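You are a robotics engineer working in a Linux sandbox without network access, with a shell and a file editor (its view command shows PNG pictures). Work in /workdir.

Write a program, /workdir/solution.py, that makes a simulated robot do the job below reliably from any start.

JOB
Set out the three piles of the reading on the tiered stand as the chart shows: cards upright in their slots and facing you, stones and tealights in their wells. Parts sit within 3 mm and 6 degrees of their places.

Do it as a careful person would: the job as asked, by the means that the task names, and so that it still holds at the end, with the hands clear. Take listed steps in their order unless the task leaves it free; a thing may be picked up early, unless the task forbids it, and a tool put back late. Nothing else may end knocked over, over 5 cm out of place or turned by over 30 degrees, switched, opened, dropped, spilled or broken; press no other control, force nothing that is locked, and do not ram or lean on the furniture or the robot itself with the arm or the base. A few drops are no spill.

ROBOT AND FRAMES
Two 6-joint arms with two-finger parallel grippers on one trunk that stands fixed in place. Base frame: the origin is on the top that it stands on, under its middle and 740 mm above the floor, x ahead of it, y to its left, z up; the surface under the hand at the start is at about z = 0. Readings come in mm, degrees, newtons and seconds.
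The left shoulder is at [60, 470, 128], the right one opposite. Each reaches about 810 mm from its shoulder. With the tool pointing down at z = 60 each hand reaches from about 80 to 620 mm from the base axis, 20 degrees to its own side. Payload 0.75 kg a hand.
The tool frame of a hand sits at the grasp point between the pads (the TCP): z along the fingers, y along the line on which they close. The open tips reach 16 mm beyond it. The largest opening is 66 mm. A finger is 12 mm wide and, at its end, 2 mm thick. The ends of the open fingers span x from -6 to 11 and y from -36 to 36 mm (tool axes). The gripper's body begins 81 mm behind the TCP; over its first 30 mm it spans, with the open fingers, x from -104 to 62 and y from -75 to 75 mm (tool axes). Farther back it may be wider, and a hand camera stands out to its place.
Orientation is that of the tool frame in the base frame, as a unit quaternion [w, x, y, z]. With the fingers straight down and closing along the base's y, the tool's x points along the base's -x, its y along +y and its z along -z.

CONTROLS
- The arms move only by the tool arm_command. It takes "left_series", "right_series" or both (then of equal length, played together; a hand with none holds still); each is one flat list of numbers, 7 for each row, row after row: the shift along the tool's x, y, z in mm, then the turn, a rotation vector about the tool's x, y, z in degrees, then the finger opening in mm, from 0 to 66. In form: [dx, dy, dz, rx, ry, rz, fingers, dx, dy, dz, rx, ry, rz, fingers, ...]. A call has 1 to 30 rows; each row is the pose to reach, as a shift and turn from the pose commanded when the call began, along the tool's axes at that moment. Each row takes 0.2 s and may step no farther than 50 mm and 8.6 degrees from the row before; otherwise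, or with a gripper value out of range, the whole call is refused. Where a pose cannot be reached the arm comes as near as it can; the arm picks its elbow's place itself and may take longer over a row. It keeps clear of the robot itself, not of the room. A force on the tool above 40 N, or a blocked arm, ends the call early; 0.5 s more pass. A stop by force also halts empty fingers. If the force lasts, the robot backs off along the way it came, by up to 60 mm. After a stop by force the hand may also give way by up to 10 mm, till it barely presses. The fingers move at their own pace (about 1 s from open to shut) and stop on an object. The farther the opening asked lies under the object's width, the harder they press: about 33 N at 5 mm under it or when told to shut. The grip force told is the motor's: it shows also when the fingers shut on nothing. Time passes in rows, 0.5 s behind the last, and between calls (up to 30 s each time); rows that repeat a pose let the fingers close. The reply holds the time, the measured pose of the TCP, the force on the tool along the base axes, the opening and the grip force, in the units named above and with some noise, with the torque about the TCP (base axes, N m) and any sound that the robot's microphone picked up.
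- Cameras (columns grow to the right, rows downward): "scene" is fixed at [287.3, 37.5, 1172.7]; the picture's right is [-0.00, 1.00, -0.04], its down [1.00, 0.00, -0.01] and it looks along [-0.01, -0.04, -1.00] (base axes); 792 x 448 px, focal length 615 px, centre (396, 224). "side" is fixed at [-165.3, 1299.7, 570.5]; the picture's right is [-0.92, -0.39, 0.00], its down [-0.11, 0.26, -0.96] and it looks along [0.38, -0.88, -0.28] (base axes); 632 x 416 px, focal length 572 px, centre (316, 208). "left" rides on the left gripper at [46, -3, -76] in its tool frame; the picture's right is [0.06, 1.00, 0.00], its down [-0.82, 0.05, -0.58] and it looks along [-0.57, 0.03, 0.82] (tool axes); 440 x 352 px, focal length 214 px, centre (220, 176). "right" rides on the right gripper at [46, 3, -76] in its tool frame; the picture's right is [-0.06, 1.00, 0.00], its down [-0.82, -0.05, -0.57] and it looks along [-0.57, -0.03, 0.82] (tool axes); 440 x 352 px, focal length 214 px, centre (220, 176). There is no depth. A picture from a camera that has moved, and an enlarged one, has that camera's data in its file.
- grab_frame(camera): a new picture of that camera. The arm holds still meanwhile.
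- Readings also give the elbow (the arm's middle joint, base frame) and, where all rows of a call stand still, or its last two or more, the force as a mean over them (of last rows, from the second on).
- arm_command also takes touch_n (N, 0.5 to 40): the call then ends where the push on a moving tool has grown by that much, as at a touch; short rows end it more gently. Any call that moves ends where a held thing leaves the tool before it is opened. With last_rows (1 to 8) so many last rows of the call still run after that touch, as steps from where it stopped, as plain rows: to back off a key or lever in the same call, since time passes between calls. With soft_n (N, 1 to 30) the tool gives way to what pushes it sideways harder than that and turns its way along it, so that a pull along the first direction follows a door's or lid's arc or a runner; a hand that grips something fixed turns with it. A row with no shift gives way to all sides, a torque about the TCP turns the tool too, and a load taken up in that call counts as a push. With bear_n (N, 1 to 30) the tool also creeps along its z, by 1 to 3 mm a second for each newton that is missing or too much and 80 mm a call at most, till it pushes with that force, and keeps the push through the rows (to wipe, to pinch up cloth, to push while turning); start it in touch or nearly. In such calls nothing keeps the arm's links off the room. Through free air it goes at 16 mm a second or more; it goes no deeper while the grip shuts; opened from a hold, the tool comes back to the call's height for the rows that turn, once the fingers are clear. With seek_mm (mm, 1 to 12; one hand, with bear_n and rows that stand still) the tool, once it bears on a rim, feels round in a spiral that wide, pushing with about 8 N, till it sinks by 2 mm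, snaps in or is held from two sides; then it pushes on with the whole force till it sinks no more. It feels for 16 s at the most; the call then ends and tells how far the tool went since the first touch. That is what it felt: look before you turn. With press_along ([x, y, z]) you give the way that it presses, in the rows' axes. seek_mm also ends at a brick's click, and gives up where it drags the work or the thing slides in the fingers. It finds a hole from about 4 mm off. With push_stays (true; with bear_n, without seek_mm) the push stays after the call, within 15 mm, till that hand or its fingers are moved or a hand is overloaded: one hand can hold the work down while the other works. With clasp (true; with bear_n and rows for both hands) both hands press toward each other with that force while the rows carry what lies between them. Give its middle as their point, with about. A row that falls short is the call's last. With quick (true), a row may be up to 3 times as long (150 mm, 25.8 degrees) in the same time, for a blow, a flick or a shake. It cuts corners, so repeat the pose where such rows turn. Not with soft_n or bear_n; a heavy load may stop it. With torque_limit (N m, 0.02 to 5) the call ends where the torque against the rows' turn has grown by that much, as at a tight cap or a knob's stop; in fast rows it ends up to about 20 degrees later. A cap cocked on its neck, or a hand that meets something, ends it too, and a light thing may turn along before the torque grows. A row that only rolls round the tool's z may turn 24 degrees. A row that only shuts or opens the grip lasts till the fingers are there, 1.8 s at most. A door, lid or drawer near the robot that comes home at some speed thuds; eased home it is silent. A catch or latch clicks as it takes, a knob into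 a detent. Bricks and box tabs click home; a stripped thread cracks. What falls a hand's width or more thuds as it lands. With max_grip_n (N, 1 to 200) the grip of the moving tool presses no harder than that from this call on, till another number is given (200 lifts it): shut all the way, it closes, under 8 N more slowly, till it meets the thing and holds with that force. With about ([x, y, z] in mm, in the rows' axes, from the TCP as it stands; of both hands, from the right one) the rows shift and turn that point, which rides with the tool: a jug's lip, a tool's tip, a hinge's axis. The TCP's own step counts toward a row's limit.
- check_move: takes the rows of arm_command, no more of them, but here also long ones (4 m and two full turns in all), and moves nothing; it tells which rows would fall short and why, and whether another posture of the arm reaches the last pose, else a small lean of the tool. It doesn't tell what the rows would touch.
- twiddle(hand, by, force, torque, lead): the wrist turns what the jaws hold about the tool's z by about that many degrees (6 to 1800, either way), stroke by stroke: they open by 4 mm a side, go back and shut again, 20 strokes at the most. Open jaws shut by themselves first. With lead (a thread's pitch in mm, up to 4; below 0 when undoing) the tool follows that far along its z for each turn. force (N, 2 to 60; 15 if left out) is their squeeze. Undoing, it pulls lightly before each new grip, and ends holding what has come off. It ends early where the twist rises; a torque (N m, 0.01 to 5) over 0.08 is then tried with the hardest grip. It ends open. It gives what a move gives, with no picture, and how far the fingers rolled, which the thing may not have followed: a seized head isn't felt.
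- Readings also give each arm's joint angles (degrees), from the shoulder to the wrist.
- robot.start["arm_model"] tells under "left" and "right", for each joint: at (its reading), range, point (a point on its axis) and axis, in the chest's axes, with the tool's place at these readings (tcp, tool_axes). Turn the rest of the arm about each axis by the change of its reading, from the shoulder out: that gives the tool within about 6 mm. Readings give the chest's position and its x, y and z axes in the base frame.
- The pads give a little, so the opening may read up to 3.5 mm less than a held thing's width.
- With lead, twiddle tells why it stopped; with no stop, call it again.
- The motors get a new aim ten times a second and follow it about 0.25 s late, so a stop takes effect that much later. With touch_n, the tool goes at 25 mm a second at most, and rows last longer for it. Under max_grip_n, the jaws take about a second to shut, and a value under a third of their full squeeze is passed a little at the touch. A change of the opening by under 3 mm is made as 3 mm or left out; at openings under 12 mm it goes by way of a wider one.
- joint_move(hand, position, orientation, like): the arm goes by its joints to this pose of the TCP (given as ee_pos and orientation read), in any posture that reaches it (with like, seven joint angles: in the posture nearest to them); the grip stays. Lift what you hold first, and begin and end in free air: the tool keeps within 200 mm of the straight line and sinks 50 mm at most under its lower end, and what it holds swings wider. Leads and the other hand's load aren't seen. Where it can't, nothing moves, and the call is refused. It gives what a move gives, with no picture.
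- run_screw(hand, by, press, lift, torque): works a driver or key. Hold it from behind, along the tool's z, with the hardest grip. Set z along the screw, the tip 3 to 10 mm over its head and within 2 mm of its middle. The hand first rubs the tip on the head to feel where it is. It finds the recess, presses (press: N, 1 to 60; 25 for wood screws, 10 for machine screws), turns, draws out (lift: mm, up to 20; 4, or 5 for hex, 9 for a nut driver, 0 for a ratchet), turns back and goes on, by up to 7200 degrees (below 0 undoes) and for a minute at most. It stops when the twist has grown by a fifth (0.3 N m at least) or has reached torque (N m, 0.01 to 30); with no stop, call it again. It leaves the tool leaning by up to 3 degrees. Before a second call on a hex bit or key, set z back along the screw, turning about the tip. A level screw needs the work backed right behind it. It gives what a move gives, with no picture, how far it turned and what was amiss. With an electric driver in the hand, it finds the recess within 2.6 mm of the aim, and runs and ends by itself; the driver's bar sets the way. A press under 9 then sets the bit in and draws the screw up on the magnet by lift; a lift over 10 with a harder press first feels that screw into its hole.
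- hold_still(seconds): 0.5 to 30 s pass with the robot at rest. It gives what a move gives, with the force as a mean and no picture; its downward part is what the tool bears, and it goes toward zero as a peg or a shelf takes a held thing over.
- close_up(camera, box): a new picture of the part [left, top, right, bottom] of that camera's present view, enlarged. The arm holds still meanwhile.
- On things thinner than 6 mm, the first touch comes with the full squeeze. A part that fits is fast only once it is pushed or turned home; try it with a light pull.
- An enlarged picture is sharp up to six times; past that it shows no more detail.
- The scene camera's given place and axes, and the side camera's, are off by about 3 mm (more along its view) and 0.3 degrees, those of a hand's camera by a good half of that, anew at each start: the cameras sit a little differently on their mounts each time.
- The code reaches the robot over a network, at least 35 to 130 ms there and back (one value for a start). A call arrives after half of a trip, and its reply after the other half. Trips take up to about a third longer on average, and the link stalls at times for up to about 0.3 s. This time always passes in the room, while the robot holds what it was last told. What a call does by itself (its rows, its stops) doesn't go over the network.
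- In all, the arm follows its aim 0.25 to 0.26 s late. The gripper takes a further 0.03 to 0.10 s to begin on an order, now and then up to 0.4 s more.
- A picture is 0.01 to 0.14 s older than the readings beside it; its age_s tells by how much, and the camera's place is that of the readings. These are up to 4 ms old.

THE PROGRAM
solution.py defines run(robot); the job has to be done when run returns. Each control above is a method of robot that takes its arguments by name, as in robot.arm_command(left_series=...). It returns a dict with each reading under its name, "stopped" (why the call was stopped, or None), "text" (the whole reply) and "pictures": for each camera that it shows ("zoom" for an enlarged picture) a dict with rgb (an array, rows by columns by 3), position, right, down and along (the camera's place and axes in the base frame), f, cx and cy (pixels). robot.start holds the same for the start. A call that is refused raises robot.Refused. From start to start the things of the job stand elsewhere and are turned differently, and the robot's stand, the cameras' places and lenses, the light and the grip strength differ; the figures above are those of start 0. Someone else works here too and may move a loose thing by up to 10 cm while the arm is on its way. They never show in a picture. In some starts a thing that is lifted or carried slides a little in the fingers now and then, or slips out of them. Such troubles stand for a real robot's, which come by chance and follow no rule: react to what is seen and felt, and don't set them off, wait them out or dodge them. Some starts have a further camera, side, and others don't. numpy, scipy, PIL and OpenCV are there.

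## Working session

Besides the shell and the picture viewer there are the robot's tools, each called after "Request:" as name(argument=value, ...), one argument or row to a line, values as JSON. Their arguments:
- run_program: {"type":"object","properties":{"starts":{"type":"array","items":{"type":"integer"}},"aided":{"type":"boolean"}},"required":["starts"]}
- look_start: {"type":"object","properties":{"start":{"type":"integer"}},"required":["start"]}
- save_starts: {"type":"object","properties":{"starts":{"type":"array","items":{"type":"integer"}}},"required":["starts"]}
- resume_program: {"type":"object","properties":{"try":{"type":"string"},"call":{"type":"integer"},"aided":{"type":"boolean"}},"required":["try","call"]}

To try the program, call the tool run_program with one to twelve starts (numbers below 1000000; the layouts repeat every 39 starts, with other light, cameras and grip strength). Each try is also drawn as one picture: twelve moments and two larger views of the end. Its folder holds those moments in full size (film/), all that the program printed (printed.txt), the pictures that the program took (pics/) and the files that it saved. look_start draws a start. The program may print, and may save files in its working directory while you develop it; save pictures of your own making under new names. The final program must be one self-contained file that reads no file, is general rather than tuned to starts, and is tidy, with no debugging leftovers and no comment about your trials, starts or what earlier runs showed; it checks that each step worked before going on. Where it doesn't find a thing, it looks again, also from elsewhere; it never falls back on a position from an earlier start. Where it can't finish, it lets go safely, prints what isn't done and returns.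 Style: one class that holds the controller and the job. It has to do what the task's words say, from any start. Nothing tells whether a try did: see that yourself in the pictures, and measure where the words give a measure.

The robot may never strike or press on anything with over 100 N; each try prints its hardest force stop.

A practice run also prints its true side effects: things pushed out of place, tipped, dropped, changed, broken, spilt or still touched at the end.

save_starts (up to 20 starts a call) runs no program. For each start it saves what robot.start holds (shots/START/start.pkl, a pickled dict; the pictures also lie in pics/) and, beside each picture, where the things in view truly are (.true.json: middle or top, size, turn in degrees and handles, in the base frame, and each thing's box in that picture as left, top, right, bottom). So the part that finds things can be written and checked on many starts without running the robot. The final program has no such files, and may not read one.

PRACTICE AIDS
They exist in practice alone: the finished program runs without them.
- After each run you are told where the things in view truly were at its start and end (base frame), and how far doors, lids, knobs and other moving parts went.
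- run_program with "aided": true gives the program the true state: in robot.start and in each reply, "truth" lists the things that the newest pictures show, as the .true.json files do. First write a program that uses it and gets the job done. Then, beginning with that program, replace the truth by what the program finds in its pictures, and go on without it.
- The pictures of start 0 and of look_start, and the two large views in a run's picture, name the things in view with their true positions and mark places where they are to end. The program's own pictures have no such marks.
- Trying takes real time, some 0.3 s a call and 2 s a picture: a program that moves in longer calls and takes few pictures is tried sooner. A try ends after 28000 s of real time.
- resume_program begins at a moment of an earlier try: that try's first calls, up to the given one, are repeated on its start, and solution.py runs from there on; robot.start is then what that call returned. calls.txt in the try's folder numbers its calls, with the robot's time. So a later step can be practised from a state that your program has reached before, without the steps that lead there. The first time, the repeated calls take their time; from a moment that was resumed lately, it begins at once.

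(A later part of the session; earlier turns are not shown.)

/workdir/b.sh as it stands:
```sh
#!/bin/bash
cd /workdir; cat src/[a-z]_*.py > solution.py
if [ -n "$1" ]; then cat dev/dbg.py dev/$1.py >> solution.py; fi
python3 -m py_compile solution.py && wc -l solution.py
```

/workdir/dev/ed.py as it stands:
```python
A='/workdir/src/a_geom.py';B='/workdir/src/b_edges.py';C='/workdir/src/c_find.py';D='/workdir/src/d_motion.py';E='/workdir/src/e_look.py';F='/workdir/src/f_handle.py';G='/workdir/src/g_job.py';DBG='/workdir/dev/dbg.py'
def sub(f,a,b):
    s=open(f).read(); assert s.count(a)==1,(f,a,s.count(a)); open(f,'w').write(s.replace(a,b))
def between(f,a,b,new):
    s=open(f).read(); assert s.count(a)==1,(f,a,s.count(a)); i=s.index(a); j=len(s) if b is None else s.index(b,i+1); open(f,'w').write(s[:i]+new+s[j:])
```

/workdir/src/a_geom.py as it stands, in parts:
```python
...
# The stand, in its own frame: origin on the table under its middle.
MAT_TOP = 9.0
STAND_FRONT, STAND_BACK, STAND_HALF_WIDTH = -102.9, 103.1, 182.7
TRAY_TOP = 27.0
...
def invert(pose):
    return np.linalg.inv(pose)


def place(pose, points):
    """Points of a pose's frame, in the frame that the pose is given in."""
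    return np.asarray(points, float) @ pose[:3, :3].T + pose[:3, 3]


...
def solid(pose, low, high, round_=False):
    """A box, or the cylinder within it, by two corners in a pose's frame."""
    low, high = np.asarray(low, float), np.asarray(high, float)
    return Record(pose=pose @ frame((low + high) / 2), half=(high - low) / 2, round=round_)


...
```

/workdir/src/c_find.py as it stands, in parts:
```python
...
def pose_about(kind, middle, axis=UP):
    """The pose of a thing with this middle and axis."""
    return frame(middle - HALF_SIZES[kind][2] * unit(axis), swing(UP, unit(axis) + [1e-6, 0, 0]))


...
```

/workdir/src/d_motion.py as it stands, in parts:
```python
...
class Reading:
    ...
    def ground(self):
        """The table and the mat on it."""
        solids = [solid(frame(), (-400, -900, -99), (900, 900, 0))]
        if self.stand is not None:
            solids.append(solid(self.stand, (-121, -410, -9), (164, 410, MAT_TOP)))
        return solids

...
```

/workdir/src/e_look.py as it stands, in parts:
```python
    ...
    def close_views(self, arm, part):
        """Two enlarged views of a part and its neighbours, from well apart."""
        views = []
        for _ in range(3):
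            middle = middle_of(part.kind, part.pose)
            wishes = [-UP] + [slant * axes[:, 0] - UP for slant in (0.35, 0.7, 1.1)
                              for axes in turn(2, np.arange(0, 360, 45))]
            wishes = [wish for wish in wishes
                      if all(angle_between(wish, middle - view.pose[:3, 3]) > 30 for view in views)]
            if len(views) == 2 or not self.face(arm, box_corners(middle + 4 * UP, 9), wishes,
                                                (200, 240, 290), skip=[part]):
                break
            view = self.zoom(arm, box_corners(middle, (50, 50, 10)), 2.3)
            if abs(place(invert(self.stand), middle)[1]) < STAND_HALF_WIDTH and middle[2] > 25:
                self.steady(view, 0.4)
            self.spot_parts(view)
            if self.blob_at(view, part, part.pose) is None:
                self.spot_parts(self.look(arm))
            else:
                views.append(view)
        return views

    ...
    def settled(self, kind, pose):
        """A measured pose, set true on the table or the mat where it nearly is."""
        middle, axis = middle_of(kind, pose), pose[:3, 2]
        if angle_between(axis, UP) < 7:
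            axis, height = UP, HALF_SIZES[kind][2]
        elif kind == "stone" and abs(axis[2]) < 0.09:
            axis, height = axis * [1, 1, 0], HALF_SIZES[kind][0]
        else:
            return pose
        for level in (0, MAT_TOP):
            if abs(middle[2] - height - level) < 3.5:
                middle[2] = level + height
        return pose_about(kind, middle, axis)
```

Request:
run_program(
  starts=[0,13],
  aided=true,
)

```text
start 0: the program ran to its end; ended at 159 s after 82 calls; force stops 0; side effects: none; picture: runs/017_start0/film.png
truly, at the start (base frame, mm): moon card middle [312.0, -345.0, 82.0], turned -90.0 degrees; flame card middle [282.0, 345.0, 82.0], turned -90.0 degrees; leaf card middle [382.0, 345.0, 82.0], turned -90.0 degrees; heart card middle [432.0, -345.0, 82.0], turned -90.0 degrees; sun card middle [252.0, -345.0, 82.0], turned -90.0 degrees; star card middle [432.0, 345.0, 82.0], turned -90.0 degrees; river card middle [332.0, 345.0, 82.0], turned -90.0 degrees; key card middle [372.0, -345.0, 82.0], turned -90.0 degrees; feather card middle [232.0, 345.0, 82.0], turned -90.0 degrees; jade marker middle [486.0, -107.0, 14.0], turned 76.0 degrees; yellow tealight middle [310.0, 231.0, 17.0], turned 137.0 degrees; rose quartz marker middle [235.0, 248.0, 30.0], turned 148.0 degrees; teal tealight middle [243.0, -237.0, 17.0], turned 90.0 degrees; lapis marker middle [506.0, 347.0, 21.0], turned -114.0 degrees; pink tealight middle [468.0, -173.0, 13.0], turned -48.0 degrees; sun cloth middle [439.0, 564.0, 25.0], its own corners [[325.0, 579.0, 54.0], [368.0, 530.0, 1.0], [598.0, 545.0, 15.0], [463.0, 706.0, 12.0]], 31% lying open
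truly, at the end (base frame, mm): moon card middle [312.0, -345.0, 82.0], turned -90.0 degrees; flame card middle [282.0, 345.0, 82.0], turned -90.0 degrees; leaf card middle [382.0, 345.0, 82.0], turned -90.0 degrees; heart card middle [432.0, -345.0, 82.0], turned -90.0 degrees; sun card middle [252.0, -345.0, 82.0], turned -90.0 degrees; star card middle [432.0, 345.0, 82.0], turned -90.0 degrees; river card middle [332.0, 345.0, 82.0], turned -90.0 degrees; key card middle [372.0, -345.0, 82.0], turned -90.0 degrees; feather card middle [232.0, 345.0, 82.0], turned -90.0 degrees; jade marker middle [486.0, -107.0, 14.0], turned 76.0 degrees; yellow tealight middle [310.0, 231.0, 17.0], turned 137.0 degrees; rose quartz marker middle [235.0, 248.0, 30.0], turned 148.0 degrees; teal tealight middle [243.0, -237.0, 17.0], turned 90.0 degrees; lapis marker middle [506.0, 347.0, 21.0], turned -114.0 degrees; pink tealight middle [468.0, -173.0, 13.0], turned -48.0 degrees; tiered stand middle [291.0, 0.0, 46.0], turned -90.0 degrees
calls 82 pics 38 t 159 real 98 cpu 11

start 13: the program ran to its end; ended at 180 s after 93 calls; force stops 0; side effects: none; picture: runs/017_start13/film.png
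truly, at the start (base frame, mm): moon card middle [312.0, -345.0, 82.0], turned -90.0 degrees; flame card middle [282.0, 345.0, 82.0], turned -90.0 degrees; leaf card middle [382.0, 345.0, 82.0], turned -90.0 degrees; heart card middle [432.0, -345.0, 82.0], turned -90.0 degrees; sun card middle [252.0, -345.0, 82.0], turned -90.0 degrees; star card middle [432.0, 345.0, 82.0], turned -90.0 degrees; river card middle [332.0, 345.0, 82.0], turned -90.0 degrees; key card middle [372.0, -345.0, 82.0], turned -90.0 degrees; feather card middle [232.0, 345.0, 82.0], turned -90.0 degrees; jade marker middle [495.0, -170.0, 14.0], turned 84.0 degrees; yellow tealight middle [389.0, 241.0, 17.0], turned 178.0 degrees; rose quartz marker middle [194.0, 225.0, 30.0], turned 19.0 degrees; teal tealight middle [337.0, -262.0, 17.0], turned 85.0 degrees; lapis marker middle [486.0, 149.0, 14.0], turned -91.0 degrees; pink tealight middle [454.0, -74.0, 17.0], turned -16.0 degrees; tiered stand middle [291.0, 0.0, 46.0], turned -90.0 degrees
truly, at the end (base frame, mm): moon card middle [312.0, -345.0, 82.0], turned -90.0 degrees; flame card middle [282.0, 345.0, 82.0], turned -90.0 degrees; leaf card middle [382.0, 345.0, 82.0], turned -90.0 degrees; heart card middle [432.0, -345.0, 82.0], turned -90.0 degrees; sun card middle [252.0, -345.0, 82.0], turned -90.0 degrees; star card middle [432.0, 345.0, 82.0], turned -90.0 degrees; river card middle [332.0, 345.0, 82.0], turned -90.0 degrees; key card middle [372.0, -345.0, 82.0], turned -90.0 degrees; feather card middle [232.0, 345.0, 82.0], turned -90.0 degrees; jade marker middle [495.0, -170.0, 14.0], turned 84.0 degrees; yellow tealight middle [389.0, 241.0, 17.0], turned 178.0 degrees; rose quartz marker middle [194.0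, 225.0, 30.0], turned 19.0 degrees; teal tealight middle [337.0, -262.0, 17.0], turned 85.0 degrees; lapis marker middle [486.0, 149.0, 14.0], turned -91.0 degrees; pink tealight middle [454.0, -74.0, 17.0], turned -16.0 degrees; tiered stand middle [291.0, 0.0, 46.0], turned -90.0 degrees
calls 93 pics 42 t 180 real 107 cpu 12
```

```bash
cd /workdir && for r in 017_start0 017_start13; do grep -v steady runs/$r/notes.txt | cut -c1-150; echo; done
```

```text
[41 t=66 p19]    fit card river card left 174 0.84 err [-0.8 -0.1  0. ] tilt 0.2/0
[41 t=66 p19]    fit card flame card left 228 0.72 err [-0.1  0.1 -0.2] tilt 0.3/0
[41 t=66 p19]    fit card feather card left 288 0.75 err [ 0.   0.  -0.2] tilt 0.3/0
[41 t=66 p19]    fit card star card left 104 0.79 err [-1.6  0.1 -0. ] tilt 0.0/0
[41 t=66 p19]    fit card leaf card left 123 0.86 err [-1.2  0.2 -0.1] tilt 0.0/0
[62 t=116 p28]    fit card key card right 142 0.77 err [ 0.7  0.5 -0.2] tilt 0.3/0
[62 t=116 p28]    fit card sun card right 292 0.76 err [ 0.6  0.4 -0.1] tilt 0.5/0
[62 t=116 p28]    fit card heart card right 102 0.82 err [0.6 0.3 0.1] tilt 0.2/0
[62 t=116 p28]    fit card moon card right 250 0.74 err [0.5 0.4 0. ] tilt 0.5/0
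[64 t=119 p29] the low card of pile 1 err [-0.8 -0.1  0. ] tilt 0.2/0
[64 t=119 p29] the low card of pile 2 err [ 0.7  0.5 -0.2] tilt 0.3/0
[64 t=119 p29] the middle card of pile 2 err [ 0.6  0.4 -0.1] tilt 0.5/0
[64 t=119 p29] the top card of pile 2 err [-0.1  0.1 -0.2] tilt 0.3/0
[64 t=119 p29] the low card of pile 3 err [ 0.   0.  -0.2] tilt 0.3/0
[64 t=119 p29] the middle card of pile 3 err [-1.6  0.1 -0. ] tilt 0.0/0
[64 t=119 p29] the top card of pile 3 err [-1.2  0.2 -0.1] tilt 0.0/0
[64 t=119 p29] the middle card of pile 1 err [0.6 0.3 0.1] tilt 0.2/0
[64 t=119 p29] the top card of pile 1 err [0.5 0.4 0. ] tilt 0.5/0
[64 t=119 p29] the green stone of pile 1 err [-1.2  3.3  5.1] tilt 0.0/89
[64 t=119 p29] the pink stone of pile 2 err [ 2.9  0.4 -3.1] tilt 0.0/0
[64 t=119 p29] the blue stone of pile 3 err [ 1.5  1.8 -3.3] tilt 0.0/0
[64 t=119 p29] the yellow tealight of pile 1 err [1.9 0.8 9.8] tilt 0.0/0
[64 t=119 p29] the teal tealight of pile 2 err [2.9 3.4 9.6] tilt 0.0/0
[64 t=119 p29] the pink tealight of pile 3 err [4.3 2.5 5.7] tilt 0.0/20
[68 t=128 p31]    fit part jade marker right 115 0.96 err [0.4 0.4 3.2] tilt 86.4/89
[68 t=128 p31]    fit part pink tealight right 77 1.0 err [1.1 0.9 2.9] tilt 19.5/20
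[68 t=128 p31] the green stone of pile 1 err [0.4 0.4 0.5] tilt 90.0/89
[73 t=140 p33]    fit part rose quartz marker left 118 0.98 err [-0.1  0.3  0.8] tilt 0.3/0
[73 t=140 p33]    fit part yellow tealight left 92 1.0 err [ 1.4 -0.  -1.9] tilt 1.0/0
[73 t=140 p33] the pink stone of pile 2 err [-0.1  0.3 -0. ] tilt 0.0/0
[77 t=149 p35]    fit part lapis marker left 70 0.58 err [ 2.   0.4 -7.7] tilt 5.3/0
[77 t=149 p35] the blue stone of pile 3 err [ 2.   0.4 -7.7] tilt 0.0/0
[77 t=149 p35] the yellow tealight of pile 1 err [ 1.4 -0.  -0.5] tilt 0.0/0
[82 t=159 p37]    fit part teal tealight right 120 1.0 err [ 1.4  0.2 -1.4] tilt 0.6/0
[82 t=159 p37] the teal tealight of pile 2 err [ 1.4  0.2 -0.5] tilt 0.0/0
[82 t=159 p37] the pink tealight of pile 3 err [1.1 0.9 2.9] tilt 19.5/20

[42 t=66 p19]    fit card river card left 195 0.92 err [-0.3 -0.5 -0. ] tilt 0.2/0
[42 t=66 p19]    fit card flame card left 242 0.66 err [ 0.4 -0.5 -0.1] tilt 0.2/0
[42 t=66 p19]    fit card feather card left 316 0.78 err [ 0.5 -0.4 -0.1] tilt 0.4/0
[42 t=66 p19]    fit card star card left 121 0.82 err [-1.7 -1.   0. ] tilt 0.0/0
[42 t=66 p19]    fit card leaf card left 129 0.84 err [-1.  -0.7 -0.2] tilt 0.1/0
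[63 t=115 p28]    fit card heart card right 111 0.89 err [-1.1  0.9 -0.1] tilt 0.1/0
[63 t=115 p28]    fit card key card right 167 0.81 err [-0.5  1.1 -0.3] tilt 0.2/0
[63 t=115 p28]    fit card sun card right 341 0.85 err [ 0.6  0.7 -0.1] tilt 0.2/0
[63 t=115 p28]    fit card moon card right 271 0.77 err [ 0.2  0.9 -0.2] tilt 0.2/0
[65 t=118 p29] the low card of pile 1 err [-0.3 -0.5 -0. ] tilt 0.2/0
[65 t=118 p29] the middle card of pile 1 err [-1.1  0.9 -0.1] tilt 0.1/0
[65 t=118 p29] the low card of pile 2 err [-0.5  1.1 -0.3] tilt 0.2/0
[65 t=118 p29] the middle card of pile 2 err [ 0.6  0.7 -0.1] tilt 0.2/0
[65 t=118 p29] the top card of pile 2 err [ 0.4 -0.5 -0.1] tilt 0.2/0
[65 t=118 p29] the low card of pile 3 err [ 0.5 -0.4 -0.1] tilt 0.4/0
[65 t=118 p29] the middle card of pile 3 err [-1.7 -1.   0. ] tilt 0.0/0
[65 t=118 p29] the top card of pile 3 err [-1.  -0.7 -0.2] tilt 0.1/0
[65 t=118 p29] the top card of pile 1 err [ 0.2  0.9 -0.2] tilt 0.2/0
[65 t=118 p29] the green stone of pile 1 err [-8.3  2.5  2.7] tilt 0.0/89
[65 t=118 p29] the pink stone of pile 2 err [-3.9 -0.5 -3.1] tilt 0.0/0
[65 t=118 p29] the blue stone of pile 3 err [-6.2 -0.1  4.3] tilt 0.0/89
[65 t=118 p29] the yellow tealight of pile 1 err [-4.3 -0.9 10.2] tilt 0.0/0
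[65 t=118 p29] the teal tealight of pile 2 err [-4.5  1.8  8.6] tilt 0.0/0
[65 t=118 p29] the pink tealight of pile 3 err [-2.2 -1.9  0.9] tilt 0.0/0
[69 t=126 p31]    fit part jade marker right 107 0.89 err [-0.5 -0.5 -3.4] tilt 88.6/89
[69 t=126 p31] the green stone of pile 1 err [-0.5 -0.5 -3.4] tilt 90.0/89
[74 t=137 p33]    fit part rose quartz marker left 120 1.0 err [-0.2 -0.3  1. ] tilt 0.9/0
[74 t=137 p33] the pink stone of pile 2 err [-0.2 -0.3 -0. ] tilt 0.0/0
[79 t=150 p35]    fit part lapis marker left 113 0.94 err [ 0.5 -0.1 -0.6] tilt 86.6/89
[79 t=150 p35] the blue stone of pile 3 err [ 0.5 -0.1  0.5] tilt 90.0/89
[83 t=157 p37]    fit part yellow tealight left 120 1.0 err [ 0.2  0.1 -0.5] tilt 0.6/0
[83 t=157 p37] the yellow tealight of pile 1 err [ 0.2  0.1 -0.5] tilt 0.0/0
[88 t=169 p39]    fit part teal tealight right 120 1.0 err [-0.7 -0.3 -1.3] tilt 0.8/0
[88 t=169 p39] the teal tealight of pile 2 err [-0.7 -0.3 -0.5] tilt 0.0/0
[93 t=180 p41]    fit part pink tealight right 120 1.0 err [-0.6 -0.4 -0.7] tilt 0.1/0
[93 t=180 p41] the pink tealight of pile 3 err [-0.6 -0.4 -0.5] tilt 0.0/0
```

```bash
cd /workdir/dev && python3 - <<'EOF'
from ed import *
sub(A,"MAT_TOP = 9.0\n","MAT_TOP, MAT_FRONT, MAT_BACK, MAT_HALF_WIDTH = 9.0, -121.0, 164.0, 410.0\n")
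sub(D,'''            solids.append(solid(self.stand, (-121, -410, -9), (164, 410, MAT_TOP)))
''','''            solids.append(solid(self.stand, (MAT_FRONT, -MAT_HALF_WIDTH, -9),
                                (MAT_BACK, MAT_HALF_WIDTH, MAT_TOP)))
''')
sub(E,'''        for level in (0, MAT_TOP):
            if abs(middle[2] - height - level) < 3.5:
                middle[2] = level + height
        return pose_about(kind, middle, axis)
''','''        x, y, z = place(invert(self.stand), middle)
        inside = min(x - MAT_FRONT, MAT_BACK - x, MAT_HALF_WIDTH - abs(y))
        level = MAT_TOP * (inside + z - height > MAT_TOP / 2)
        if z - height < level + 6 and not self.on_stand(middle):
            middle[2] = level + height
        return pose_about(kind, middle, axis)

    def on_stand(self, point):
        x, y, _ = place(invert(self.stand), point)
        return STAND_FRONT < x < STAND_BACK and abs(y) < STAND_HALF_WIDTH
''')
sub(E,"if abs(place(invert(self.stand), middle)[1]) < STAND_HALF_WIDTH and middle[2] > 25:","if self.on_stand(middle):")
EOF
cd .. && ./b.sh full
cat > dev/n.sh <<'EOF'
#!/bin/bash
# notes without the bulk: n.sh run [pattern]
grep -E "${2:-==|PRINT|REPLY|lean|seated|off true}" /workdir/runs/$1*/notes.txt -h | sed 's/np.float64//g; s/  */ /g' | cut -c1-190
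EOF
chmod +x dev/n.sh
```

```text
1944 solution.py
```

Request:
run_program(
  starts=[4],
  aided=true,
)

```text
start 4: the program ran to its end; ended at 1255 s after 891 calls; force stops 0; side effects: none; picture: runs/018_start4/film.png
truly, at the start (base frame, mm): moon card middle [312.0, -345.0, 82.0], turned -90.0 degrees; flame card middle [282.0, 345.0, 82.0], turned -90.0 degrees; leaf card middle [382.0, 345.0, 82.0], turned -90.0 degrees; heart card middle [432.0, -345.0, 82.0], turned -90.0 degrees; sun card middle [252.0, -345.0, 82.0], turned -90.0 degrees; star card middle [432.0, 345.0, 82.0], turned -90.0 degrees; river card middle [332.0, 345.0, 82.0], turned -90.0 degrees; key card middle [372.0, -345.0, 82.0], turned -90.0 degrees; feather card middle [232.0, 345.0, 82.0], turned -90.0 degrees; jade marker middle [323.0, -237.0, 30.0], turned 90.0 degrees; yellow tealight middle [306.0, 241.0, 17.0], turned 58.0 degrees; rose quartz marker middle [174.0, 237.0, 30.0], turned -48.0 degrees; teal tealight middle [265.0, -249.0, 17.0], turned 164.0 degrees; lapis marker middle [560.0, 264.0, 21.0], turned 170.0 degrees; pink tealight middle [433.0, -107.0, 17.0], turned -152.0 degrees; sun cloth middle [439.0, 564.0, 25.0], its own corners [[325.0, 579.0, 54.0], [368.0, 530.0, 1.0], [598.0, 545.0, 15.0], [463.0, 706.0, 12.0]], 31% lying open
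truly, at the end (base frame, mm): moon card middle [372.0, 120.0, 138.0], turned -90.0 degrees; flame card middle [277.0, 344.0, 82.0], turned -90.0 degrees; leaf card middle [367.0, -117.0, 138.0], turned -90.0 degrees; heart card middle [330.0, 120.0, 113.0], turned -90.0 degrees; sun card middle [331.0, 1.0, 113.0], turned -90.0 degrees; star card middle [330.0, -118.0, 113.0], turned -90.0 degrees; river card middle [286.0, 118.0, 88.0], turned -90.0 degrees; key card middle [288.0, 0.0, 88.0], turned -90.0 degrees; feather card middle [288.0, -117.0, 88.0], turned -90.0 degrees; jade marker middle [225.0, 150.0, 40.0], turned -165.0 degrees; yellow tealight middle [226.0, 90.0, 30.0], turned 88.0 degrees; rose quartz marker middle [226.0, 30.0, 40.0], turned -48.0 degrees; teal tealight middle [226.0, -26.0, 30.0], turned 119.0 degrees; lapis marker middle [226.0, -86.0, 40.0], turned 171.0 degrees; pink tealight middle [227.0, -144.0, 30.0], turned 104.0 degrees; sun cloth middle [439.0, 564.0, 25.0], its own corners [[325.0, 579.0, 54.0], [368.0, 530.0, 1.0], [598.0, 545.0, 15.0], [463.0, 706.0, 12.0]], 31% lying open
the right arm was stopped: stopped in row 10 (right hand): the arm was blocked (upper arm on something outside); the commanded pose is now the measured one
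the right arm was stopped: stopped in row 4 (right hand): the arm was blocked (upper arm on something outside); the commanded pose is now the measured one
the right arm was stopped: stopped in row 10 (right hand): the arm was blocked (upper arm on something outside); the commanded pose is now the measured one
the right arm was stopped: stopped in row 4 (right hand): the arm was blocked (upper arm on something outside); the commanded pose is now the measured one
the fingers have missed the top card of pile 2
the fingers have missed the top card of pile 2
the fingers have missed the top card of pile 2
the top card of pile 2 is not where it was
the top card of pile 2 is not to be seen
the top card of pile 2 is not to be seen
the fingers have missed the low card of pile 1
the top card of pile 2 is not to be seen
the top card of pile 2 is not to be seen
the top card of pile 2 is not to be seen
the top card of pile 2 is not to be seen
the top card of pile 2 is not to be seen
the top card of pile 2 is not to be seen
the top card of pile 2 is not to be seen
the top card of pile 2 is not to be seen
the top card of pile 2 is not to be seen
the top card of pile 2 is not to be seen
the top card of pile 2 is not to be seen
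the top card of pile 2 is not to be seen
Not done: the top card of pile 2
calls 891 pics 154 t 1255 real 1281 cpu 36
```

```bash
cd /workdir && dev/n.sh 018 . | tail -n +26 | head -150
```

```text
[64 t=124 p28] fit part rose quartz marker left 120 1.0 err [0.6 0.5 0. ] tilt 0.8/0
[64 t=124 p28] == plan rose quartz marker left 0.0 goal z [-0.0, -0.0, -1.0] at [167.8 237.1 30. ] off [-51.7 206.5 -10. ]
[66 t=128 p29] fit near rose quartz marker left 57 0.95 err [ 1.2 0.2 -0.6] tilt 0.0/0
[70 t=133 p29] shut 27.3 32.7 idle 26.0
[74 t=138 p30] steady left 66 0.8 [ 0.3 1.5 0. 0.3 -0.1 -0.3]
[74 t=138 p30] gauged foot-goal [ 0.7 1.9 36.1] sq 33.0
[78 t=142 p31] steady left 60 0.76 [-1.2 1.7 0.9 0.4 0.4 -0.1]
[78 t=142 p31] fit near rose quartz marker left 49 0.82 err [ 0.9 -2.1 -1.2] tilt 3.2/0
[78 t=142 p31] gauged foot-goal [-0.8 -1. 14.8] sq 33.3
[80 t=143 p32] steady left 52 0.69 [-0.6 1.2 0.2 0.3 0.2 -0.2]
[80 t=143 p32] fit near rose quartz marker left 47 0.78 err [ 1.2 -1. -0.5] tilt 0.2/3
[80 t=143 p32] gauged foot-goal [-0.1 -0.1 15.5] sq 32.7
[89 t=153 p32] seated 7.6/0.7 3.7/0.3 1.0/1.1 -0.1/3.5 -0.8/6.2 [ 0.7 -1.9 -0.7 -1. -0.2 0.2]
[91 t=156 p32] off true ([-1.3, 1.0, 16.0], 3)
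[93 t=160 p33] steady left 26 0.9 [ 0. 0.4 -1. -0. 0. 0.1]
[95 t=166 p34] steady left 50 0.6 [-1.7 -1.9 0.4 -0.5 0.3 0. ]
[95 t=166 p34] fit part rose quartz marker left 99 1.0 err [1.2 0.2 1.1] tilt 0.2/0
[95 t=166 p34] == DONE rose quartz marker [ 0.9 -0.8 1.1] true ([-0.3, -1.0, 0.0], 0)
[100 t=177 p36] fit part jade marker right 67 0.66 err [ 4.9 1.2 -7.3] tilt 4.0/0
[100 t=177 p36] fit part teal tealight right 120 1.0 err [ 0.6 -0. -1.6] tilt 0.5/0
[100 t=177 p36] == plan teal tealight right 0.2 goal z [0.07, -0.11, -0.99] at [ 258.7 -249.5 16.5] off [ 39.3 -222.1 -13. ]
[102 t=183 p37] fit near teal tealight right 60 1.0 err [ 0.4 0.3 -1.3] tilt 1.1/0
[107 t=188 p37] shut 36.7 33.3 idle 0.1
[111 t=194 p38] steady right 76 0.81 [ 0.9 3. 1. 0.6 -0.3 0.2]
[111 t=194 p38] fit near teal tealight right 60 1.0 err [1. 2.3 0.3] tilt 1.9/0
[111 t=194 p38] gauged foot-goal [ 0.7 1.9 31.8] sq 33.0
[114 t=197 p39] steady right 63 0.72 [ 0. 0.4 -0.2 0.3 -0.1 0.2]
[114 t=197 p39] fit near teal tealight right 60 1.0 err [ 1.1 0.3 -0.5] tilt 0.6/2
[114 t=197 p39] gauged foot-goal [-0.1 -2.7 13. ] sq 32.8
[117 t=199 p40] steady right 47 0.62 [ 1.2 1.3 0.8 0. -0.5 0.1]
[117 t=199 p40] fit near teal tealight right 44 0.73 err [ 0.2 -0.6 2.3] tilt 7.5/2
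[117 t=199 p40] gauged foot-goal [ 0.1 1.3 15.8] sq 33.1
[119 t=201 p41] steady right 34 0.77 [ 1. -0.7 -0.5 -0.5 -0.5 -0.1]
[119 t=201 p41] fit near teal tealight right 49 0.82 err [-0.5 -1.3 2.5] tilt 4.9/6
[119 t=201 p41] gauged foot-goal [ 0.6 -0.9 13. ] sq 33.2
[121 t=202 p42] steady right 13 0.65 [ 0. 0.2 -0.6 0. -0.2 -0. ]
[121 t=202 p42] fit near teal tealight right 48 0.8 err [ 0.6 -0.5 2.7] tilt 2.4/10
[121 t=202 p42] gauged foot-goal [ 0.4 0.8 13.2] sq 33.1
[128 t=210 p42] seated 5.7/0.8 5.0/3.6 3.5/5.6 2.5/8.1 [ 0.3 0.5 2.5 2.6 0.4 -45. ]
[130 t=214 p42] off true ([-0.3, 0.9, 10.5], 10)
[132 t=216 p43] steady right 26 0.68 [-0.3 0.3 -0.6 0. -0.1 0.3]
[134 t=220 p44] steady right 37 0.66 [-0.4 -0.9 -0.8 -0.2 0.1 0. ]
[134 t=220 p44] fit part teal tealight right 120 1.0 err [ 1. -0.3 0.1] tilt 0.4/0
[134 t=220 p44] == DONE teal tealight [0.7 0.6 0.6] true ([-0.3, 0.9, 0.5], 0)
[139 t=231 p46] fit part yellow tealight left 120 1.0 err [0.4 0.3 0.2] tilt 0.6/0
[139 t=231 p46] == plan yellow tealight left 0.3 goal z [-0.0, 0.13, -0.99] at [299.6 240.9 16.5] off [ 80.2 150.2 -13. ]
[141 t=234 p47] fit near yellow tealight left 60 1.0 err [1.1 0.3 0.1] tilt 0.3/0
[145 t=240 p47] shut 37.5 33.2 idle 26.0
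[149 t=246 p48] steady left 67 0.7 [-1.9 -0.2 0.2 -0.1 0.6 0. ]
[149 t=246 p48] fit near yellow tealight left 59 0.98 err [ 0.2 -0. -0.4] tilt 1.8/0
[149 t=246 p48] gauged foot-goal [-0.2 1.1 33.1] sq 33.2
[152 t=248 p49] steady left 41 0.84 [ 0.2 -0.1 -0.7 0.1 -0.1 0.1]
[152 t=248 p49] fit near yellow tealight left 59 0.98 err [0.5 0.5 1.1] tilt 1.2/1
[152 t=248 p49] gauged foot-goal [ 0.1 0.3 14.6] sq 33.2
[161 t=258 p49] seated 5.7/0.7 2.5/1.0 1.2/3.2 1.0/6.5 [ 0.1 -0.8 1.1 -1.3 1. 30.1]
[163 t=261 p49] off true ([-0.3, -0.1, 13.5], 1)
[165 t=264 p50] steady left 41 0.67 [-0.2 -1. -0.9 -0.3 0.1 -0.2]
[167 t=267 p51] steady left 29 0.64 [-1. 0.4 -0.3 -0. 0.2 0.1]
[167 t=267 p51] fit part yellow tealight left 120 1.0 err [ 0.2 -0.1 0.6] tilt 0.3/0
[167 t=267 p51] == DONE yellow tealight [-0.1 -1.2 1.1] true ([-0.3, -1.1, 0.5], 0)
[167 t=267 p51] == plan jade marker right 1.7 goal z [0.33, -0.19, -0.92] at [ 321. -236.2 30. ] off [ 101.5 -384.8 -10. ]
[170 t=276 p52] fit near jade marker right 43 0.72 err [ 4.3 -1.6 -6.9] tilt 4.8/0
[174 t=282 p52] shut 27.3 33.0 idle 0.1
[178 t=290 p53] steady right 38 0.72 [-0.6 0.6 0.5 0.1 0.2 -0.2]
[178 t=290 p53] gauged foot-goal [-0.6 -2.4 33.5] sq 33.2
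[181 t=293 p54] steady right 21 0.58 [-0.2 -0.6 -0.7 -0.1 -0.1 -0.2]
[181 t=293 p54] fit near jade marker right 40 0.67 err [ 1.1 -0. -0.9] tilt 2.2/1
[181 t=293 p54] gauged foot-goal [ 0.6 0.2 11.1] sq 32.8
[191 t=304 p54] seated 9.6/2.2 4.4/0.5 -0.3/-0.7 -1.5/1.6 -1.6/5.0 [ -0.2 1.2 -1.5 -0.7 2.2 104.9]
[193 t=307 p54] off true ([-0.3, 1.0, 12.0], 1)
[196 t=316 p55] steady left 45 0.83 [-0.1 0.5 -0.4 0. 0.1 -0.1]
[198 t=319 p56] steady left 43 0.65 [-0.4 -2.3 -1. -0.6 0.1 0.1]
[198 t=319 p56] fit part jade marker left 96 0.98 err [ 0.8 0.4 -0.5] tilt 0.6/0
[198 t=319 p56] == DONE jade marker [-0.5 1.4 -0.5] true ([-1.3, 1.0, 0.0], 0)
[203 t=333 p58] fit part pink tealight right 114 0.95 err [ 0.7 0.3 -0.7] tilt 0.5/0
[203 t=333 p58] == plan pink tealight right 0.1 goal z [-0.0, 0.0, -1.0] at [ 426.8 -107.2 16.5] off [207.4 38.2 -13. ]
[206 t=342 p59] fit near pink tealight right 60 1.0 err [ 0.3 0.2 -0.5] tilt 0.7/0
[210 t=348 p59] shut 36.7 33.5 idle 0.1
[214 t=357 p60] steady right 17 0.63 [-0.1 0. 0.1 -0.2 0.1 0.1]
[214 t=357 p60] fit near pink tealight right 60 1.0 err [ 0.1 0.8 -0.3] tilt 0.4/0
[214 t=357 p60] gauged foot-goal [ 1.8 0.6 33.2] sq 33.3
[217 t=360 p61] steady right 71 0.87 [ 1.2 -0. -0.2 -0.2 -0.7 -0.1]
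[217 t=360 p61] fit near pink tealight right 60 1.0 err [0.2 0.9 0.4] tilt 0.9/0
[217 t=360 p61] gauged foot-goal [ 0. -0.2 13.9] sq 32.5
[224 t=368 p61] seated 7.0/1.3 4.3/2.1 0.3/1.6 -0.0/4.8 [ 0.9 1.6 -0. 0.7 -0.7 -104.8]
[226 t=371 p61] off true ([-0.3, -1.1, 13.5], 0)
[228 t=374 p62] steady right 48 0.73 [-0.2 -0.1 -1. -0.1 -0.1 -0. ]
[230 t=377 p63] steady right 40 0.87 [-0.2 -0.1 -1.3 -0. -0.1 -0. ]
[230 t=377 p63] fit part pink tealight right 119 0.99 err [-0.4 -0.5 1. ] tilt 0.5/0
[230 t=377 p63] == DONE pink tealight [0.3 0.4 1.5] true ([0.7, 0.9, 0.5], 0)
[235 t=394 p65] fit part lapis marker left 111 0.92 err [ 1.5 -1. -0.4] tilt 1.1/0
[235 t=394 p65] == plan lapis marker left 0.2 goal z [0.07, -0.25, -0.97] at [554.6 262.5 21. ] off [335.2 350. -19. ]
[237 t=398 p66] fit near lapis marker left 60 1.0 err [ 1.1 -0.8 0. ] tilt 0.6/0
[241 t=403 p66] shut 27.3 32.6 idle 26.0
[245 t=413 p67] steady left 37 0.74 [-0.1 0.5 0. 0.3 -0.1 0. ]
[245 t=413 p67] gauged foot-goal [ 1. 0.9 35.8] sq 32.9
[248 t=416 p68] steady left 33 0.66 [-0.6 0. 0.2 0.3 0.1 0.1]
[248 t=416 p68] fit near lapis marker left 43 0.72 err [ 0.2 -1.4 -2.4] tilt 3.5/0
[248 t=416 p68] gauged foot-goal [-0.7 0.7 12.6] sq 33.4
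[254 t=420 p69] steady left 23 0.61 [-0.7 0.2 0.5 0.3 0.2 0.2]
[254 t=420 p69] fit near lapis marker left 43 0.72 err [ 0.6 -1.1 -1.8] tilt 1.2/3
[254 t=420 p69] gauged foot-goal [-0.2 0. 14.2] sq 32.6
[261 t=429 p69] seated 8.2/0.2 4.8/0.3 2.5/1.4 0.4/2.8 -1.6/4.3 [-0.4 0.4 -1.5 0.2 1.2 -0.1]
[263 t=432 p69] off true ([-0.3, 1.0, 16.0], 3)
[266 t=441 p70] steady right 27 0.87 [-0.1 0.5 -1.3 -0. 0. -0. ]
[268 t=444 p71] steady right 49 0.57 [-1.4 -2.1 -0.4 -0.6 0.1 0.1]
[268 t=444 p71] fit part lapis marker right 99 1.0 err [-0.6 -0.3 1.7] tilt 1.0/0
[268 t=444 p71] == DONE lapis marker [-0.9 0.7 1.7] true ([-0.3, 1.0, 0.0], 0)
[268 t=444 p71] == plan moon card right 3.3 goal z [0.0, 0.77, -0.64] at [ 305.6 -345.7 81.9] off [ -59.5 -463.3 -56.1]
[270 t=448 p72] steady right 48 0.84 [-0.5 0.4 0. -0.1 -0. -0.2]
[270 t=448 p72] fit card moon card right 286 0.76 err [ 0.9 -0.6 0.4] tilt 0.1/0
[270 t=448 p72] fit card moon card right 285 0.76 err [ 1.2 -0.6 0. ] tilt 0.1/0
[275 t=457 p72] shut 0.0 30.8 idle 0.1
[280 t=469 p73] steady left 105 0.73 [-0.4 -0.2 -2.1 -0.4 0.3 0.5]
[280 t=469 p73] fit card moon card left 296 0.75 err [-0.4 3.1 0.3] tilt 0.5/0
[280 t=469 p73] gauged foot-goal [-0.8 4.1 40.3] sq 29.9
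[287 t=474 p74] steady left 107 0.84 [-4.1 -2.9 0.9 -0.4 0.6 0.7]
[287 t=474 p74] fit card moon card left 304 0.78 err [ 0.1 -0.7 -0.9] tilt 0.5/0
[287 t=474 p74] gauged foot-goal [ 0.7 -3.6 23.1] sq 30.5
[290 t=476 p75] steady left 109 0.83 [-1.9 -1.7 0.7 -0.3 0.4 0.6]
[290 t=476 p75] fit card moon card left 294 0.76 err [ 1. -0.3 -1.4] tilt 0.4/1
[290 t=476 p75] gauged foot-goal [ 1.2 0.3 21.6] sq 30.9
[300 t=488 p75] seated 19.2/2.1 15.2/1.6 13.0/2.8 13.0/6.1 7.0/3.7 1.9/2.2 -0.8/2.9 -1.1/6.0 [ 2.2 3.2 -1. 0.6 -0.4 -0.2]
[302 t=489 p76] steady left 99 0.82 [-1.4 -1.4 0.9 -0.2 0.4 0.4]
[302 t=489 p76] fit card moon card left 277 0.77 err [ 0.8 0.4 -0.7] tilt 0.4/0
[302 t=489 p76] fit card moon card left 270 0.75 err [ 0.3 0.9 -0.2] tilt 0.3/0
[302 t=489 p76] lean -0.3 true ([0.0, 2.0, 0.0], 0)
[304 t=492 p77] steady left 96 0.79 [-0.8 0.1 0. -0. 0.2 0.2]
[304 t=492 p77] fit card moon card left 286 0.75 err [0.4 0.4 0.1] tilt 0.1/0
[304 t=492 p77] fit card moon card left 288 0.76 err [0.4 0.4 0. ] tilt 0.0/0
[304 t=492 p77] off true ([0.0, 2.0, 0.0], 0)
[304 t=492 p77] == DONE moon card [0.4 2.4 0. ] true ([0.0, 2.0, 0.0], 0)
[304 t=492 p77] == plan leaf card left 3.2 goal z [0.0, -0.77, -0.64] at [375.9 344.4 82. ] off [ 10.9 462.9 -56. ]
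[307 t=500 p78] steady left 0 0.0 [-0. -0. 0. 0. 0. 0.]
[307 t=500 p78] fit card leaf card left 216 0.81 err [ 1.7 -0.5 -0.5] tilt 0.4/0
[307 t=500 p78] fit card leaf card left 215 0.81 err [ 1.5 -0.4 -0.3] tilt 0.1/0
[312 t=511 p78] shut 0.0 30.7 idle 26.0
[317 t=524 p79] steady right 49 0.86 [ 0.1 0.6 -1.5 -0.4 0. -0.3]
[317 t=524 p79] fit card leaf card right 331 0.84 err [-0. -3.4 0.6] tilt 0.4/0
[317 t=524 p79] gauged foot-goal [-0.7 -2.1 41.6] sq 31.3
[324 t=530 p80] steady right 86 0.8 [-0.3 0.8 -0.1 -0.3 0.1 -0.3]
[324 t=530 p80] fit card leaf card right 320 0.81 err [ 0.2 -3.5 -0.4] tilt 0.3/0
[324 t=530 p80] gauged foot-goal [ 0.5 0.3 19.6] sq 30.5
[337 t=543 p80] seated 14.4/1.8 11.6/2.5 8.3/2.6 4.2/2.0 3.1/4.4 [-0.2 -1.7 3. -0.7 -0.6 -0.1]
[339 t=544 p81] steady right 88 0.87 [ 1.7 -1.1 1.4 -0.3 -0.2 -0.3]
[339 t=544 p81] fit card leaf card right 299 0.82 err [ 1.3 -0.8 -1. ] tilt 1.1/1
[339 t=544 p81] fit card leaf card right 300 0.82 err [ 0.6 -1.6 -0.3] tilt 1.3/1
[339 t=544 p81] lean -1.3 true ([-2.0, 1.0, 0.0], 1)
[344 t=547 p82] steady right 83 0.84 [ 2.6 -1.9 2.1 -0.3 -0.2 -0.4]
[344 t=547 p82] fit card leaf card right 296 0.81 err [ 0.5 0.3 -1.4] tilt 2.4/2
```

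```bash
cd /workdir && dev/n.sh 018 "==|PRINT|REPLY|lean|seated|off true|shut|gauged" | tail -n +58 | cut -c1-150 | grep -v "not to be seen"
```

```text
[312 t=511 p78] shut 0.0 30.7 idle 26.0
[317 t=524 p79] gauged foot-goal [-0.7 -2.1 41.6] sq 31.3
[324 t=530 p80] gauged foot-goal [ 0.5 0.3 19.6] sq 30.5
[337 t=543 p80] seated 14.4/1.8 11.6/2.5 8.3/2.6 4.2/2.0 3.1/4.4 [-0.2 -1.7 3. -0.7 -0.6 -0.1]
[339 t=544 p81] lean -1.3 true ([-2.0, 1.0, 0.0], 1)
[344 t=547 p82] lean 2.0 true ([3.0, 1.0, 0.0], 2)
[354 t=555 p83] lean -1.9 true ([-3.0, 1.0, 0.0], 2)
[361 t=560 p84] lean 1.8 true ([2.0, 1.0, 0.0], 2)
[368 t=566 p85] off true ([-2.0, 1.0, 0.0], 1)
[368 t=566 p85] == DONE leaf card [-1.7 -0.2 0.1] true ([-2.0, 1.0, 0.0], 1)
[368 t=566 p85] == plan heart card right 2.2 goal z [0.0, 0.64, -0.77] at [ 424.2 -345.6 81.9] off [ 101.1 -463.2 -31.1]
[375 t=584 p86] shut 0.0 31.5 idle 0.1
[380 t=597 p87] gauged foot-goal [-0.3 -0. 41. ] sq 31.6
[386 t=602 p88] gauged foot-goal [ 0.4 0. 21.2] sq 30.9
[401 t=618 p88] seated 16.3/-0.2 12.2/-0.8 8.4/-1.1 7.8/1.9 6.4/4.0 0.8/1.9 -0.3/4.2 [ 0.6 1.8 -0.1 0.2 -0.2 -0.1]
[403 t=619 p89] lean -2.6 true ([-3.0, -1.0, 0.0], 3)
[411 t=625 p90] lean 1.5 true ([2.0, -1.0, 0.0], 1)
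[416 t=628 p91] lean -3.1 true ([-4.0, -1.0, 0.0], 3)
[422 t=632 p92] lean 1.5 true ([2.0, -1.0, 0.0], 1)
[428 t=638 p93] off true ([-5.0, -1.0, 0.0], 5)
[428 t=638 p93] == plan heart card left 0.7 goal z [0.08, 0.0, -1.0] at [317.6 117.5 112.8] off [-5.5 -0. -0.2]
[435 t=657 p94] shut 0.0 32.6 idle 26.0
[440 t=665 p95] gauged foot-goal [-0.8 -2.5 45.3] sq 32.8
[442 t=667 p96] gauged foot-goal [ 0.8 -1.5 22.4] sq 33.0
[454 t=679 p97] gauged foot-goal [-1.1 7.3 23.6] sq 33.0
[456 t=680 p98] gauged foot-goal [ 0.3 -0.2 23.3] sq 32.7
[466 t=691 p98] seated 16.6/3.4 16.2/6.4 16.1/9.7 13.2/0.7 10.3/1.3 7.3/1.8 3.8/1.8 1.1/2.6 0.8/5.8 [ 0.1 -1.6 0.9 -0.5 -0.2 0.1]
[468 t=692 p99] lean 0.9 true ([-0.0, 2.0, 0.0], 0)
[470 t=695 p100] off true ([-0.0, 2.0, 0.0], 0)
[470 t=695 p100] == DONE heart card [ 0.2 -0.3 0.4] true ([-0.0, 2.0, 0.0], 0)
[470 t=695 p100] == plan star card left 2.1 goal z [0.0, -0.64, -0.77] at [425.7 344.4 82. ] off [102.6 462.8 -31. ]
[478 t=712 p101] shut 0.0 32.9 idle 26.0
[483 t=723 p102] gauged foot-goal [ 1.4 2.3 41.1] sq 32.6
[490 t=729 p103] gauged foot-goal [ 0.3 0.2 18.3] sq 32.5
[500 t=741 p103] seated 13.4/-3.1 11.8/-1.3 7.6/-1.9 6.0/-0.1 2.6/-0.0 -0.7/0.2 -0.3/3.9 -0.3/7.3 [ 1.3 -3. -0.2 -1.3 0.2 0.2]
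[502 t=742 p104] lean -0.0 true ([-0.0, 0.0, 0.0], 0)
[504 t=744 p105] off true ([-0.0, 0.0, 0.0], 0)
[504 t=744 p105] == DONE star card [ 0.1 -0.5 -0.1] true ([-0.0, 0.0, 0.0], 0)
[504 t=744 p105] == plan feather card left 1.5 goal z [0.0, -0.5, -0.87] at [226.6 344.3 81.7] off [-54.5 462.7 -6.3]
[512 t=761 p106] shut 0.0 32.9 idle 26.0
[516 t=772 p106] REPLY stopped in row 10 (right hand): the arm was blocked (upper arm on something outside); the commanded pose is now the measured on
[516 t=772 p106] PRINT the right arm was stopped: stopped in row 10 (right hand): the arm was blocked (upper arm on something outside); the commanded 
[519 t=776 p106] REPLY stopped in row 4 (right hand): the arm was blocked (upper arm on something outside); the commanded pose is now the measured one
[519 t=776 p106] PRINT the right arm was stopped: stopped in row 4 (right hand): the arm was blocked (upper arm on something outside); the commanded p
[523 t=783 p107] gauged foot-goal [ 2. 240.5 44.1] sq 32.7
[528 t=787 p108] gauged foot-goal [ 1.1 238.2 28.6] sq 31.9
[543 t=803 p108] seated 21.6/1.3 19.0/2.3 15.8/2.6 12.8/3.1 9.1/2.9 5.7/3.0 2.5/3.3 0.3/4.5 [ 0.3 237.2 -0.1 -1.3 0.5 -0.3]
[545 t=805 p109] lean -0.0 true ([-1.0, 238.0, 0.0], 0)
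[547 t=807 p110] off true ([-1.0, 238.0, 0.0], 0)
[547 t=807 p110] == plan feather card left 1.4 goal z [0.0, -0.5, -0.87] at [280.7 118.6 88. ] off [ -0.4 237.1 0. ]
[558 t=831 p111] shut 0.0 33.6 idle 26.0
[562 t=840 p111] REPLY stopped in row 10 (right hand): the arm was blocked (upper arm on something outside); the commanded pose is now the measured on
[562 t=840 p111] PRINT the right arm was stopped: stopped in row 10 (right hand): the arm was blocked (upper arm on something outside); the commanded 
[565 t=843 p111] REPLY stopped in row 4 (right hand): the arm was blocked (upper arm on something outside); the commanded pose is now the measured one
[565 t=843 p111] PRINT the right arm was stopped: stopped in row 4 (right hand): the arm was blocked (upper arm on something outside); the commanded p
[569 t=850 p112] gauged foot-goal [ 4.8 237.5 49.6] sq 32.8
[575 t=856 p113] gauged foot-goal [ 0.9 237.1 36.4] sq 33.5
[581 t=860 p114] gauged foot-goal [ 0. 236.1 35.4] sq 32.8
[588 t=866 p115] gauged foot-goal [ -0. 236.4 35. ] sq 32.9
[595 t=872 p116] gauged foot-goal [ 0.3 236.8 34.7] sq 32.6
[611 t=889 p116] seated 27.5/3.2 24.5/3.7 21.3/4.1 18.2/4.4 14.3/4.1 10.8/4.1 7.4/4.1 3.9/4.1 [ 0.5 242.8 4.8 -3.8 4.5 -0.7]
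[613 t=890 p117] lean 4.9 true ([5.0, 235.0, 0.0], 5)
[622 t=897 p118] lean 3.0 true ([3.0, 235.0, 0.0], 3)
[631 t=904 p119] lean 3.2 true ([3.0, 235.0, 0.0], 3)
[639 t=910 p120] lean 3.5 true ([3.0, 235.0, 0.0], 3)
[651 t=920 p121] off true ([3.0, 235.0, 0.0], 3)
[651 t=920 p121] == plan feather card right 4.0 goal z [-0.04, 0.77, -0.64] at [284.8 116.2 87.9] off [ 3.7 234.7 -0.1]
[660 t=941 p122] shut 0.0 33.6 idle 0.1
[665 t=952 p123] gauged foot-goal [ 1.1 -0.7 44. ] sq 32.8
[670 t=957 p124] gauged foot-goal [ 0. 0.5 25.1] sq 32.9
[680 t=968 p124] seated 18.1/1.6 14.8/1.9 11.0/1.6 7.9/1.9 4.0/1.6 0.5/1.6 0.6/5.0 [ 1.3 2.9 0.8 0.7 0.2 -0.2]
[682 t=970 p125] lean 0.4 true ([0.0, 1.0, 0.0], 0)
[684 t=972 p126] off true ([0.0, 1.0, 0.0], 0)
[684 t=972 p126] == DONE feather card [0.3 0.7 0.4] true ([0.0, 1.0, 0.0], 0)
[684 t=972 p126] == plan flame card left 1.0 goal z [0.01, -0.5, -0.87] at [276.5 344.4 81.9] off [-88.6 344.9 -56.1]
[697 t=994 p127] shut 0.0 23.7 idle 26.0
[699 t=997 p127] PRINT the fingers have missed the top card of pile 2
[701 t=1002 p128] == plan flame card left 1.4 goal z [0.04, -0.5, -0.86] at [273.4 343.5 81. ] off [-91.7 344. -57. ]
[713 t=1018 p129] shut 0.0 25.8 idle 26.0
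[715 t=1021 p129] PRINT the fingers have missed the top card of pile 2
[717 t=1026 p130] == plan flame card left 1.0 goal z [0.0, -0.5, -0.87] at [277.7 343.6 80.7] off [-87.4 344.1 -57.3]
[729 t=1041 p131] shut 0.0 25.8 idle 26.0
[731 t=1044 p131] PRINT the fingers have missed the top card of pile 2
[733 t=1049 p132] PRINT the top card of pile 2 is not where it was
[733 t=1049 p132] == plan sun card right 0.5 goal z [0.0, 0.34, -0.94] at [ 245.9 -345.9 81.9] off [ -77.2 -345.4 -31.1]
[740 t=1062 p133] shut 0.0 31.5 idle 0.1
[745 t=1075 p134] gauged foot-goal [ 0.1 3.1 42.2] sq 31.7
[752 t=1081 p135] gauged foot-goal [-0.7 -1.9 23.7] sq 31.5
[762 t=1093 p135] seated 16.1/-0.1 13.3/0.6 9.3/0.1 5.7/-0.0 1.0/-1.1 0.6/1.9 0.4/5.2 [ 1.2 2.6 0.5 0.2 -0.3 -0. ]
[764 t=1094 p136] lean 0.3 true ([1.0, 1.0, 0.0], 0)
[766 t=1096 p137] off true ([1.0, 1.0, 0.0], 0)
[766 t=1096 p137] == DONE sun card [0.5 0.3 0.1] true ([1.0, 1.0, 0.0], 0)
[766 t=1096 p137] == plan key card right 0.2 goal z [0.0, 0.18, -0.98] at [ 365.2 -345.7 81.7] off [ 84.1 -345.2 -6.3]
[773 t=1110 p138] shut 0.0 33.1 idle 0.1
[779 t=1126 p139] gauged foot-goal [ 1.3 -1.1 42.1] sq 33.2
[781 t=1127 p140] gauged foot-goal [ 0.5 -0.2 21.5] sq 33.5
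[796 t=1143 p140] seated 15.1/1.7 11.1/1.2 6.9/0.5 3.1/0.2 0.5/1.0 -0.7/3.3 -2.9/4.6 [ 0.7 -0.8 -2.9 0.2 -0.1 -0.2]
[798 t=1144 p141] lean -0.2 true ([-0.0, 0.0, 0.0], 0)
[800 t=1146 p142] off true ([-0.0, 0.0, 0.0], 0)
[800 t=1146 p142] == DONE key card [-0.3 -0.1 -0.5] true ([-0.0, 0.0, 0.0], 0)
[800 t=1146 p142] == plan river card left 0.0 goal z [0.0, -0.0, -1.0] at [325.7 344.4 82.1] off [ 44.6 226.9 -5.9]
[811 t=1165 p143] shut 0.0 24.9 idle 26.0
[813 t=1168 p143] PRINT the fingers have missed the low card of pile 1
[815 t=1172 p144] == plan river card left 0.7 goal z [-0.09, -0.0, -1.0] at [331.8 344.6 81.4] off [ 50.6 227.1 -6.6]
[825 t=1184 p145] shut 0.3 32.2 idle 26.0
[830 t=1195 p146] gauged foot-goal [ 6.4 -6.2 46.2] sq 31.0
[838 t=1202 p147] gauged foot-goal [-1.4 3.2 28.3] sq 31.5
[845 t=1208 p148] gauged foot-goal [ 0.2 1.3 26.5] sq 31.5
[852 t=1213 p149] gauged foot-goal [ 0.3 1.6 28.1] sq 31.5
[860 t=1219 p150] gauged foot-goal [ 0.6 -0.8 28.6] sq 30.5
[874 t=1234 p150] seated 14.8/0.7 12.2/1.6 8.6/1.5 5.3/1.7 2.4/2.3 1.3/4.7 [ 1.4 4.4 2.2 -3.2 3.5 -0.7]
[876 t=1235 p151] lean 5.1 true ([5.0, -0.0, 0.0], 5)
[887 t=1244 p152] lean -1.1 true ([-2.0, -0.0, 0.0], 1)
[889 t=1246 p153] off true ([-2.0, -0.0, 0.0], 1)
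[889 t=1246 p153] == DONE river card [-2. 0.1 -0.5] true ([-2.0, -0.0, 0.0], 1)
[891 t=1255 p153] PRINT Not done: the top card of pile 2
```

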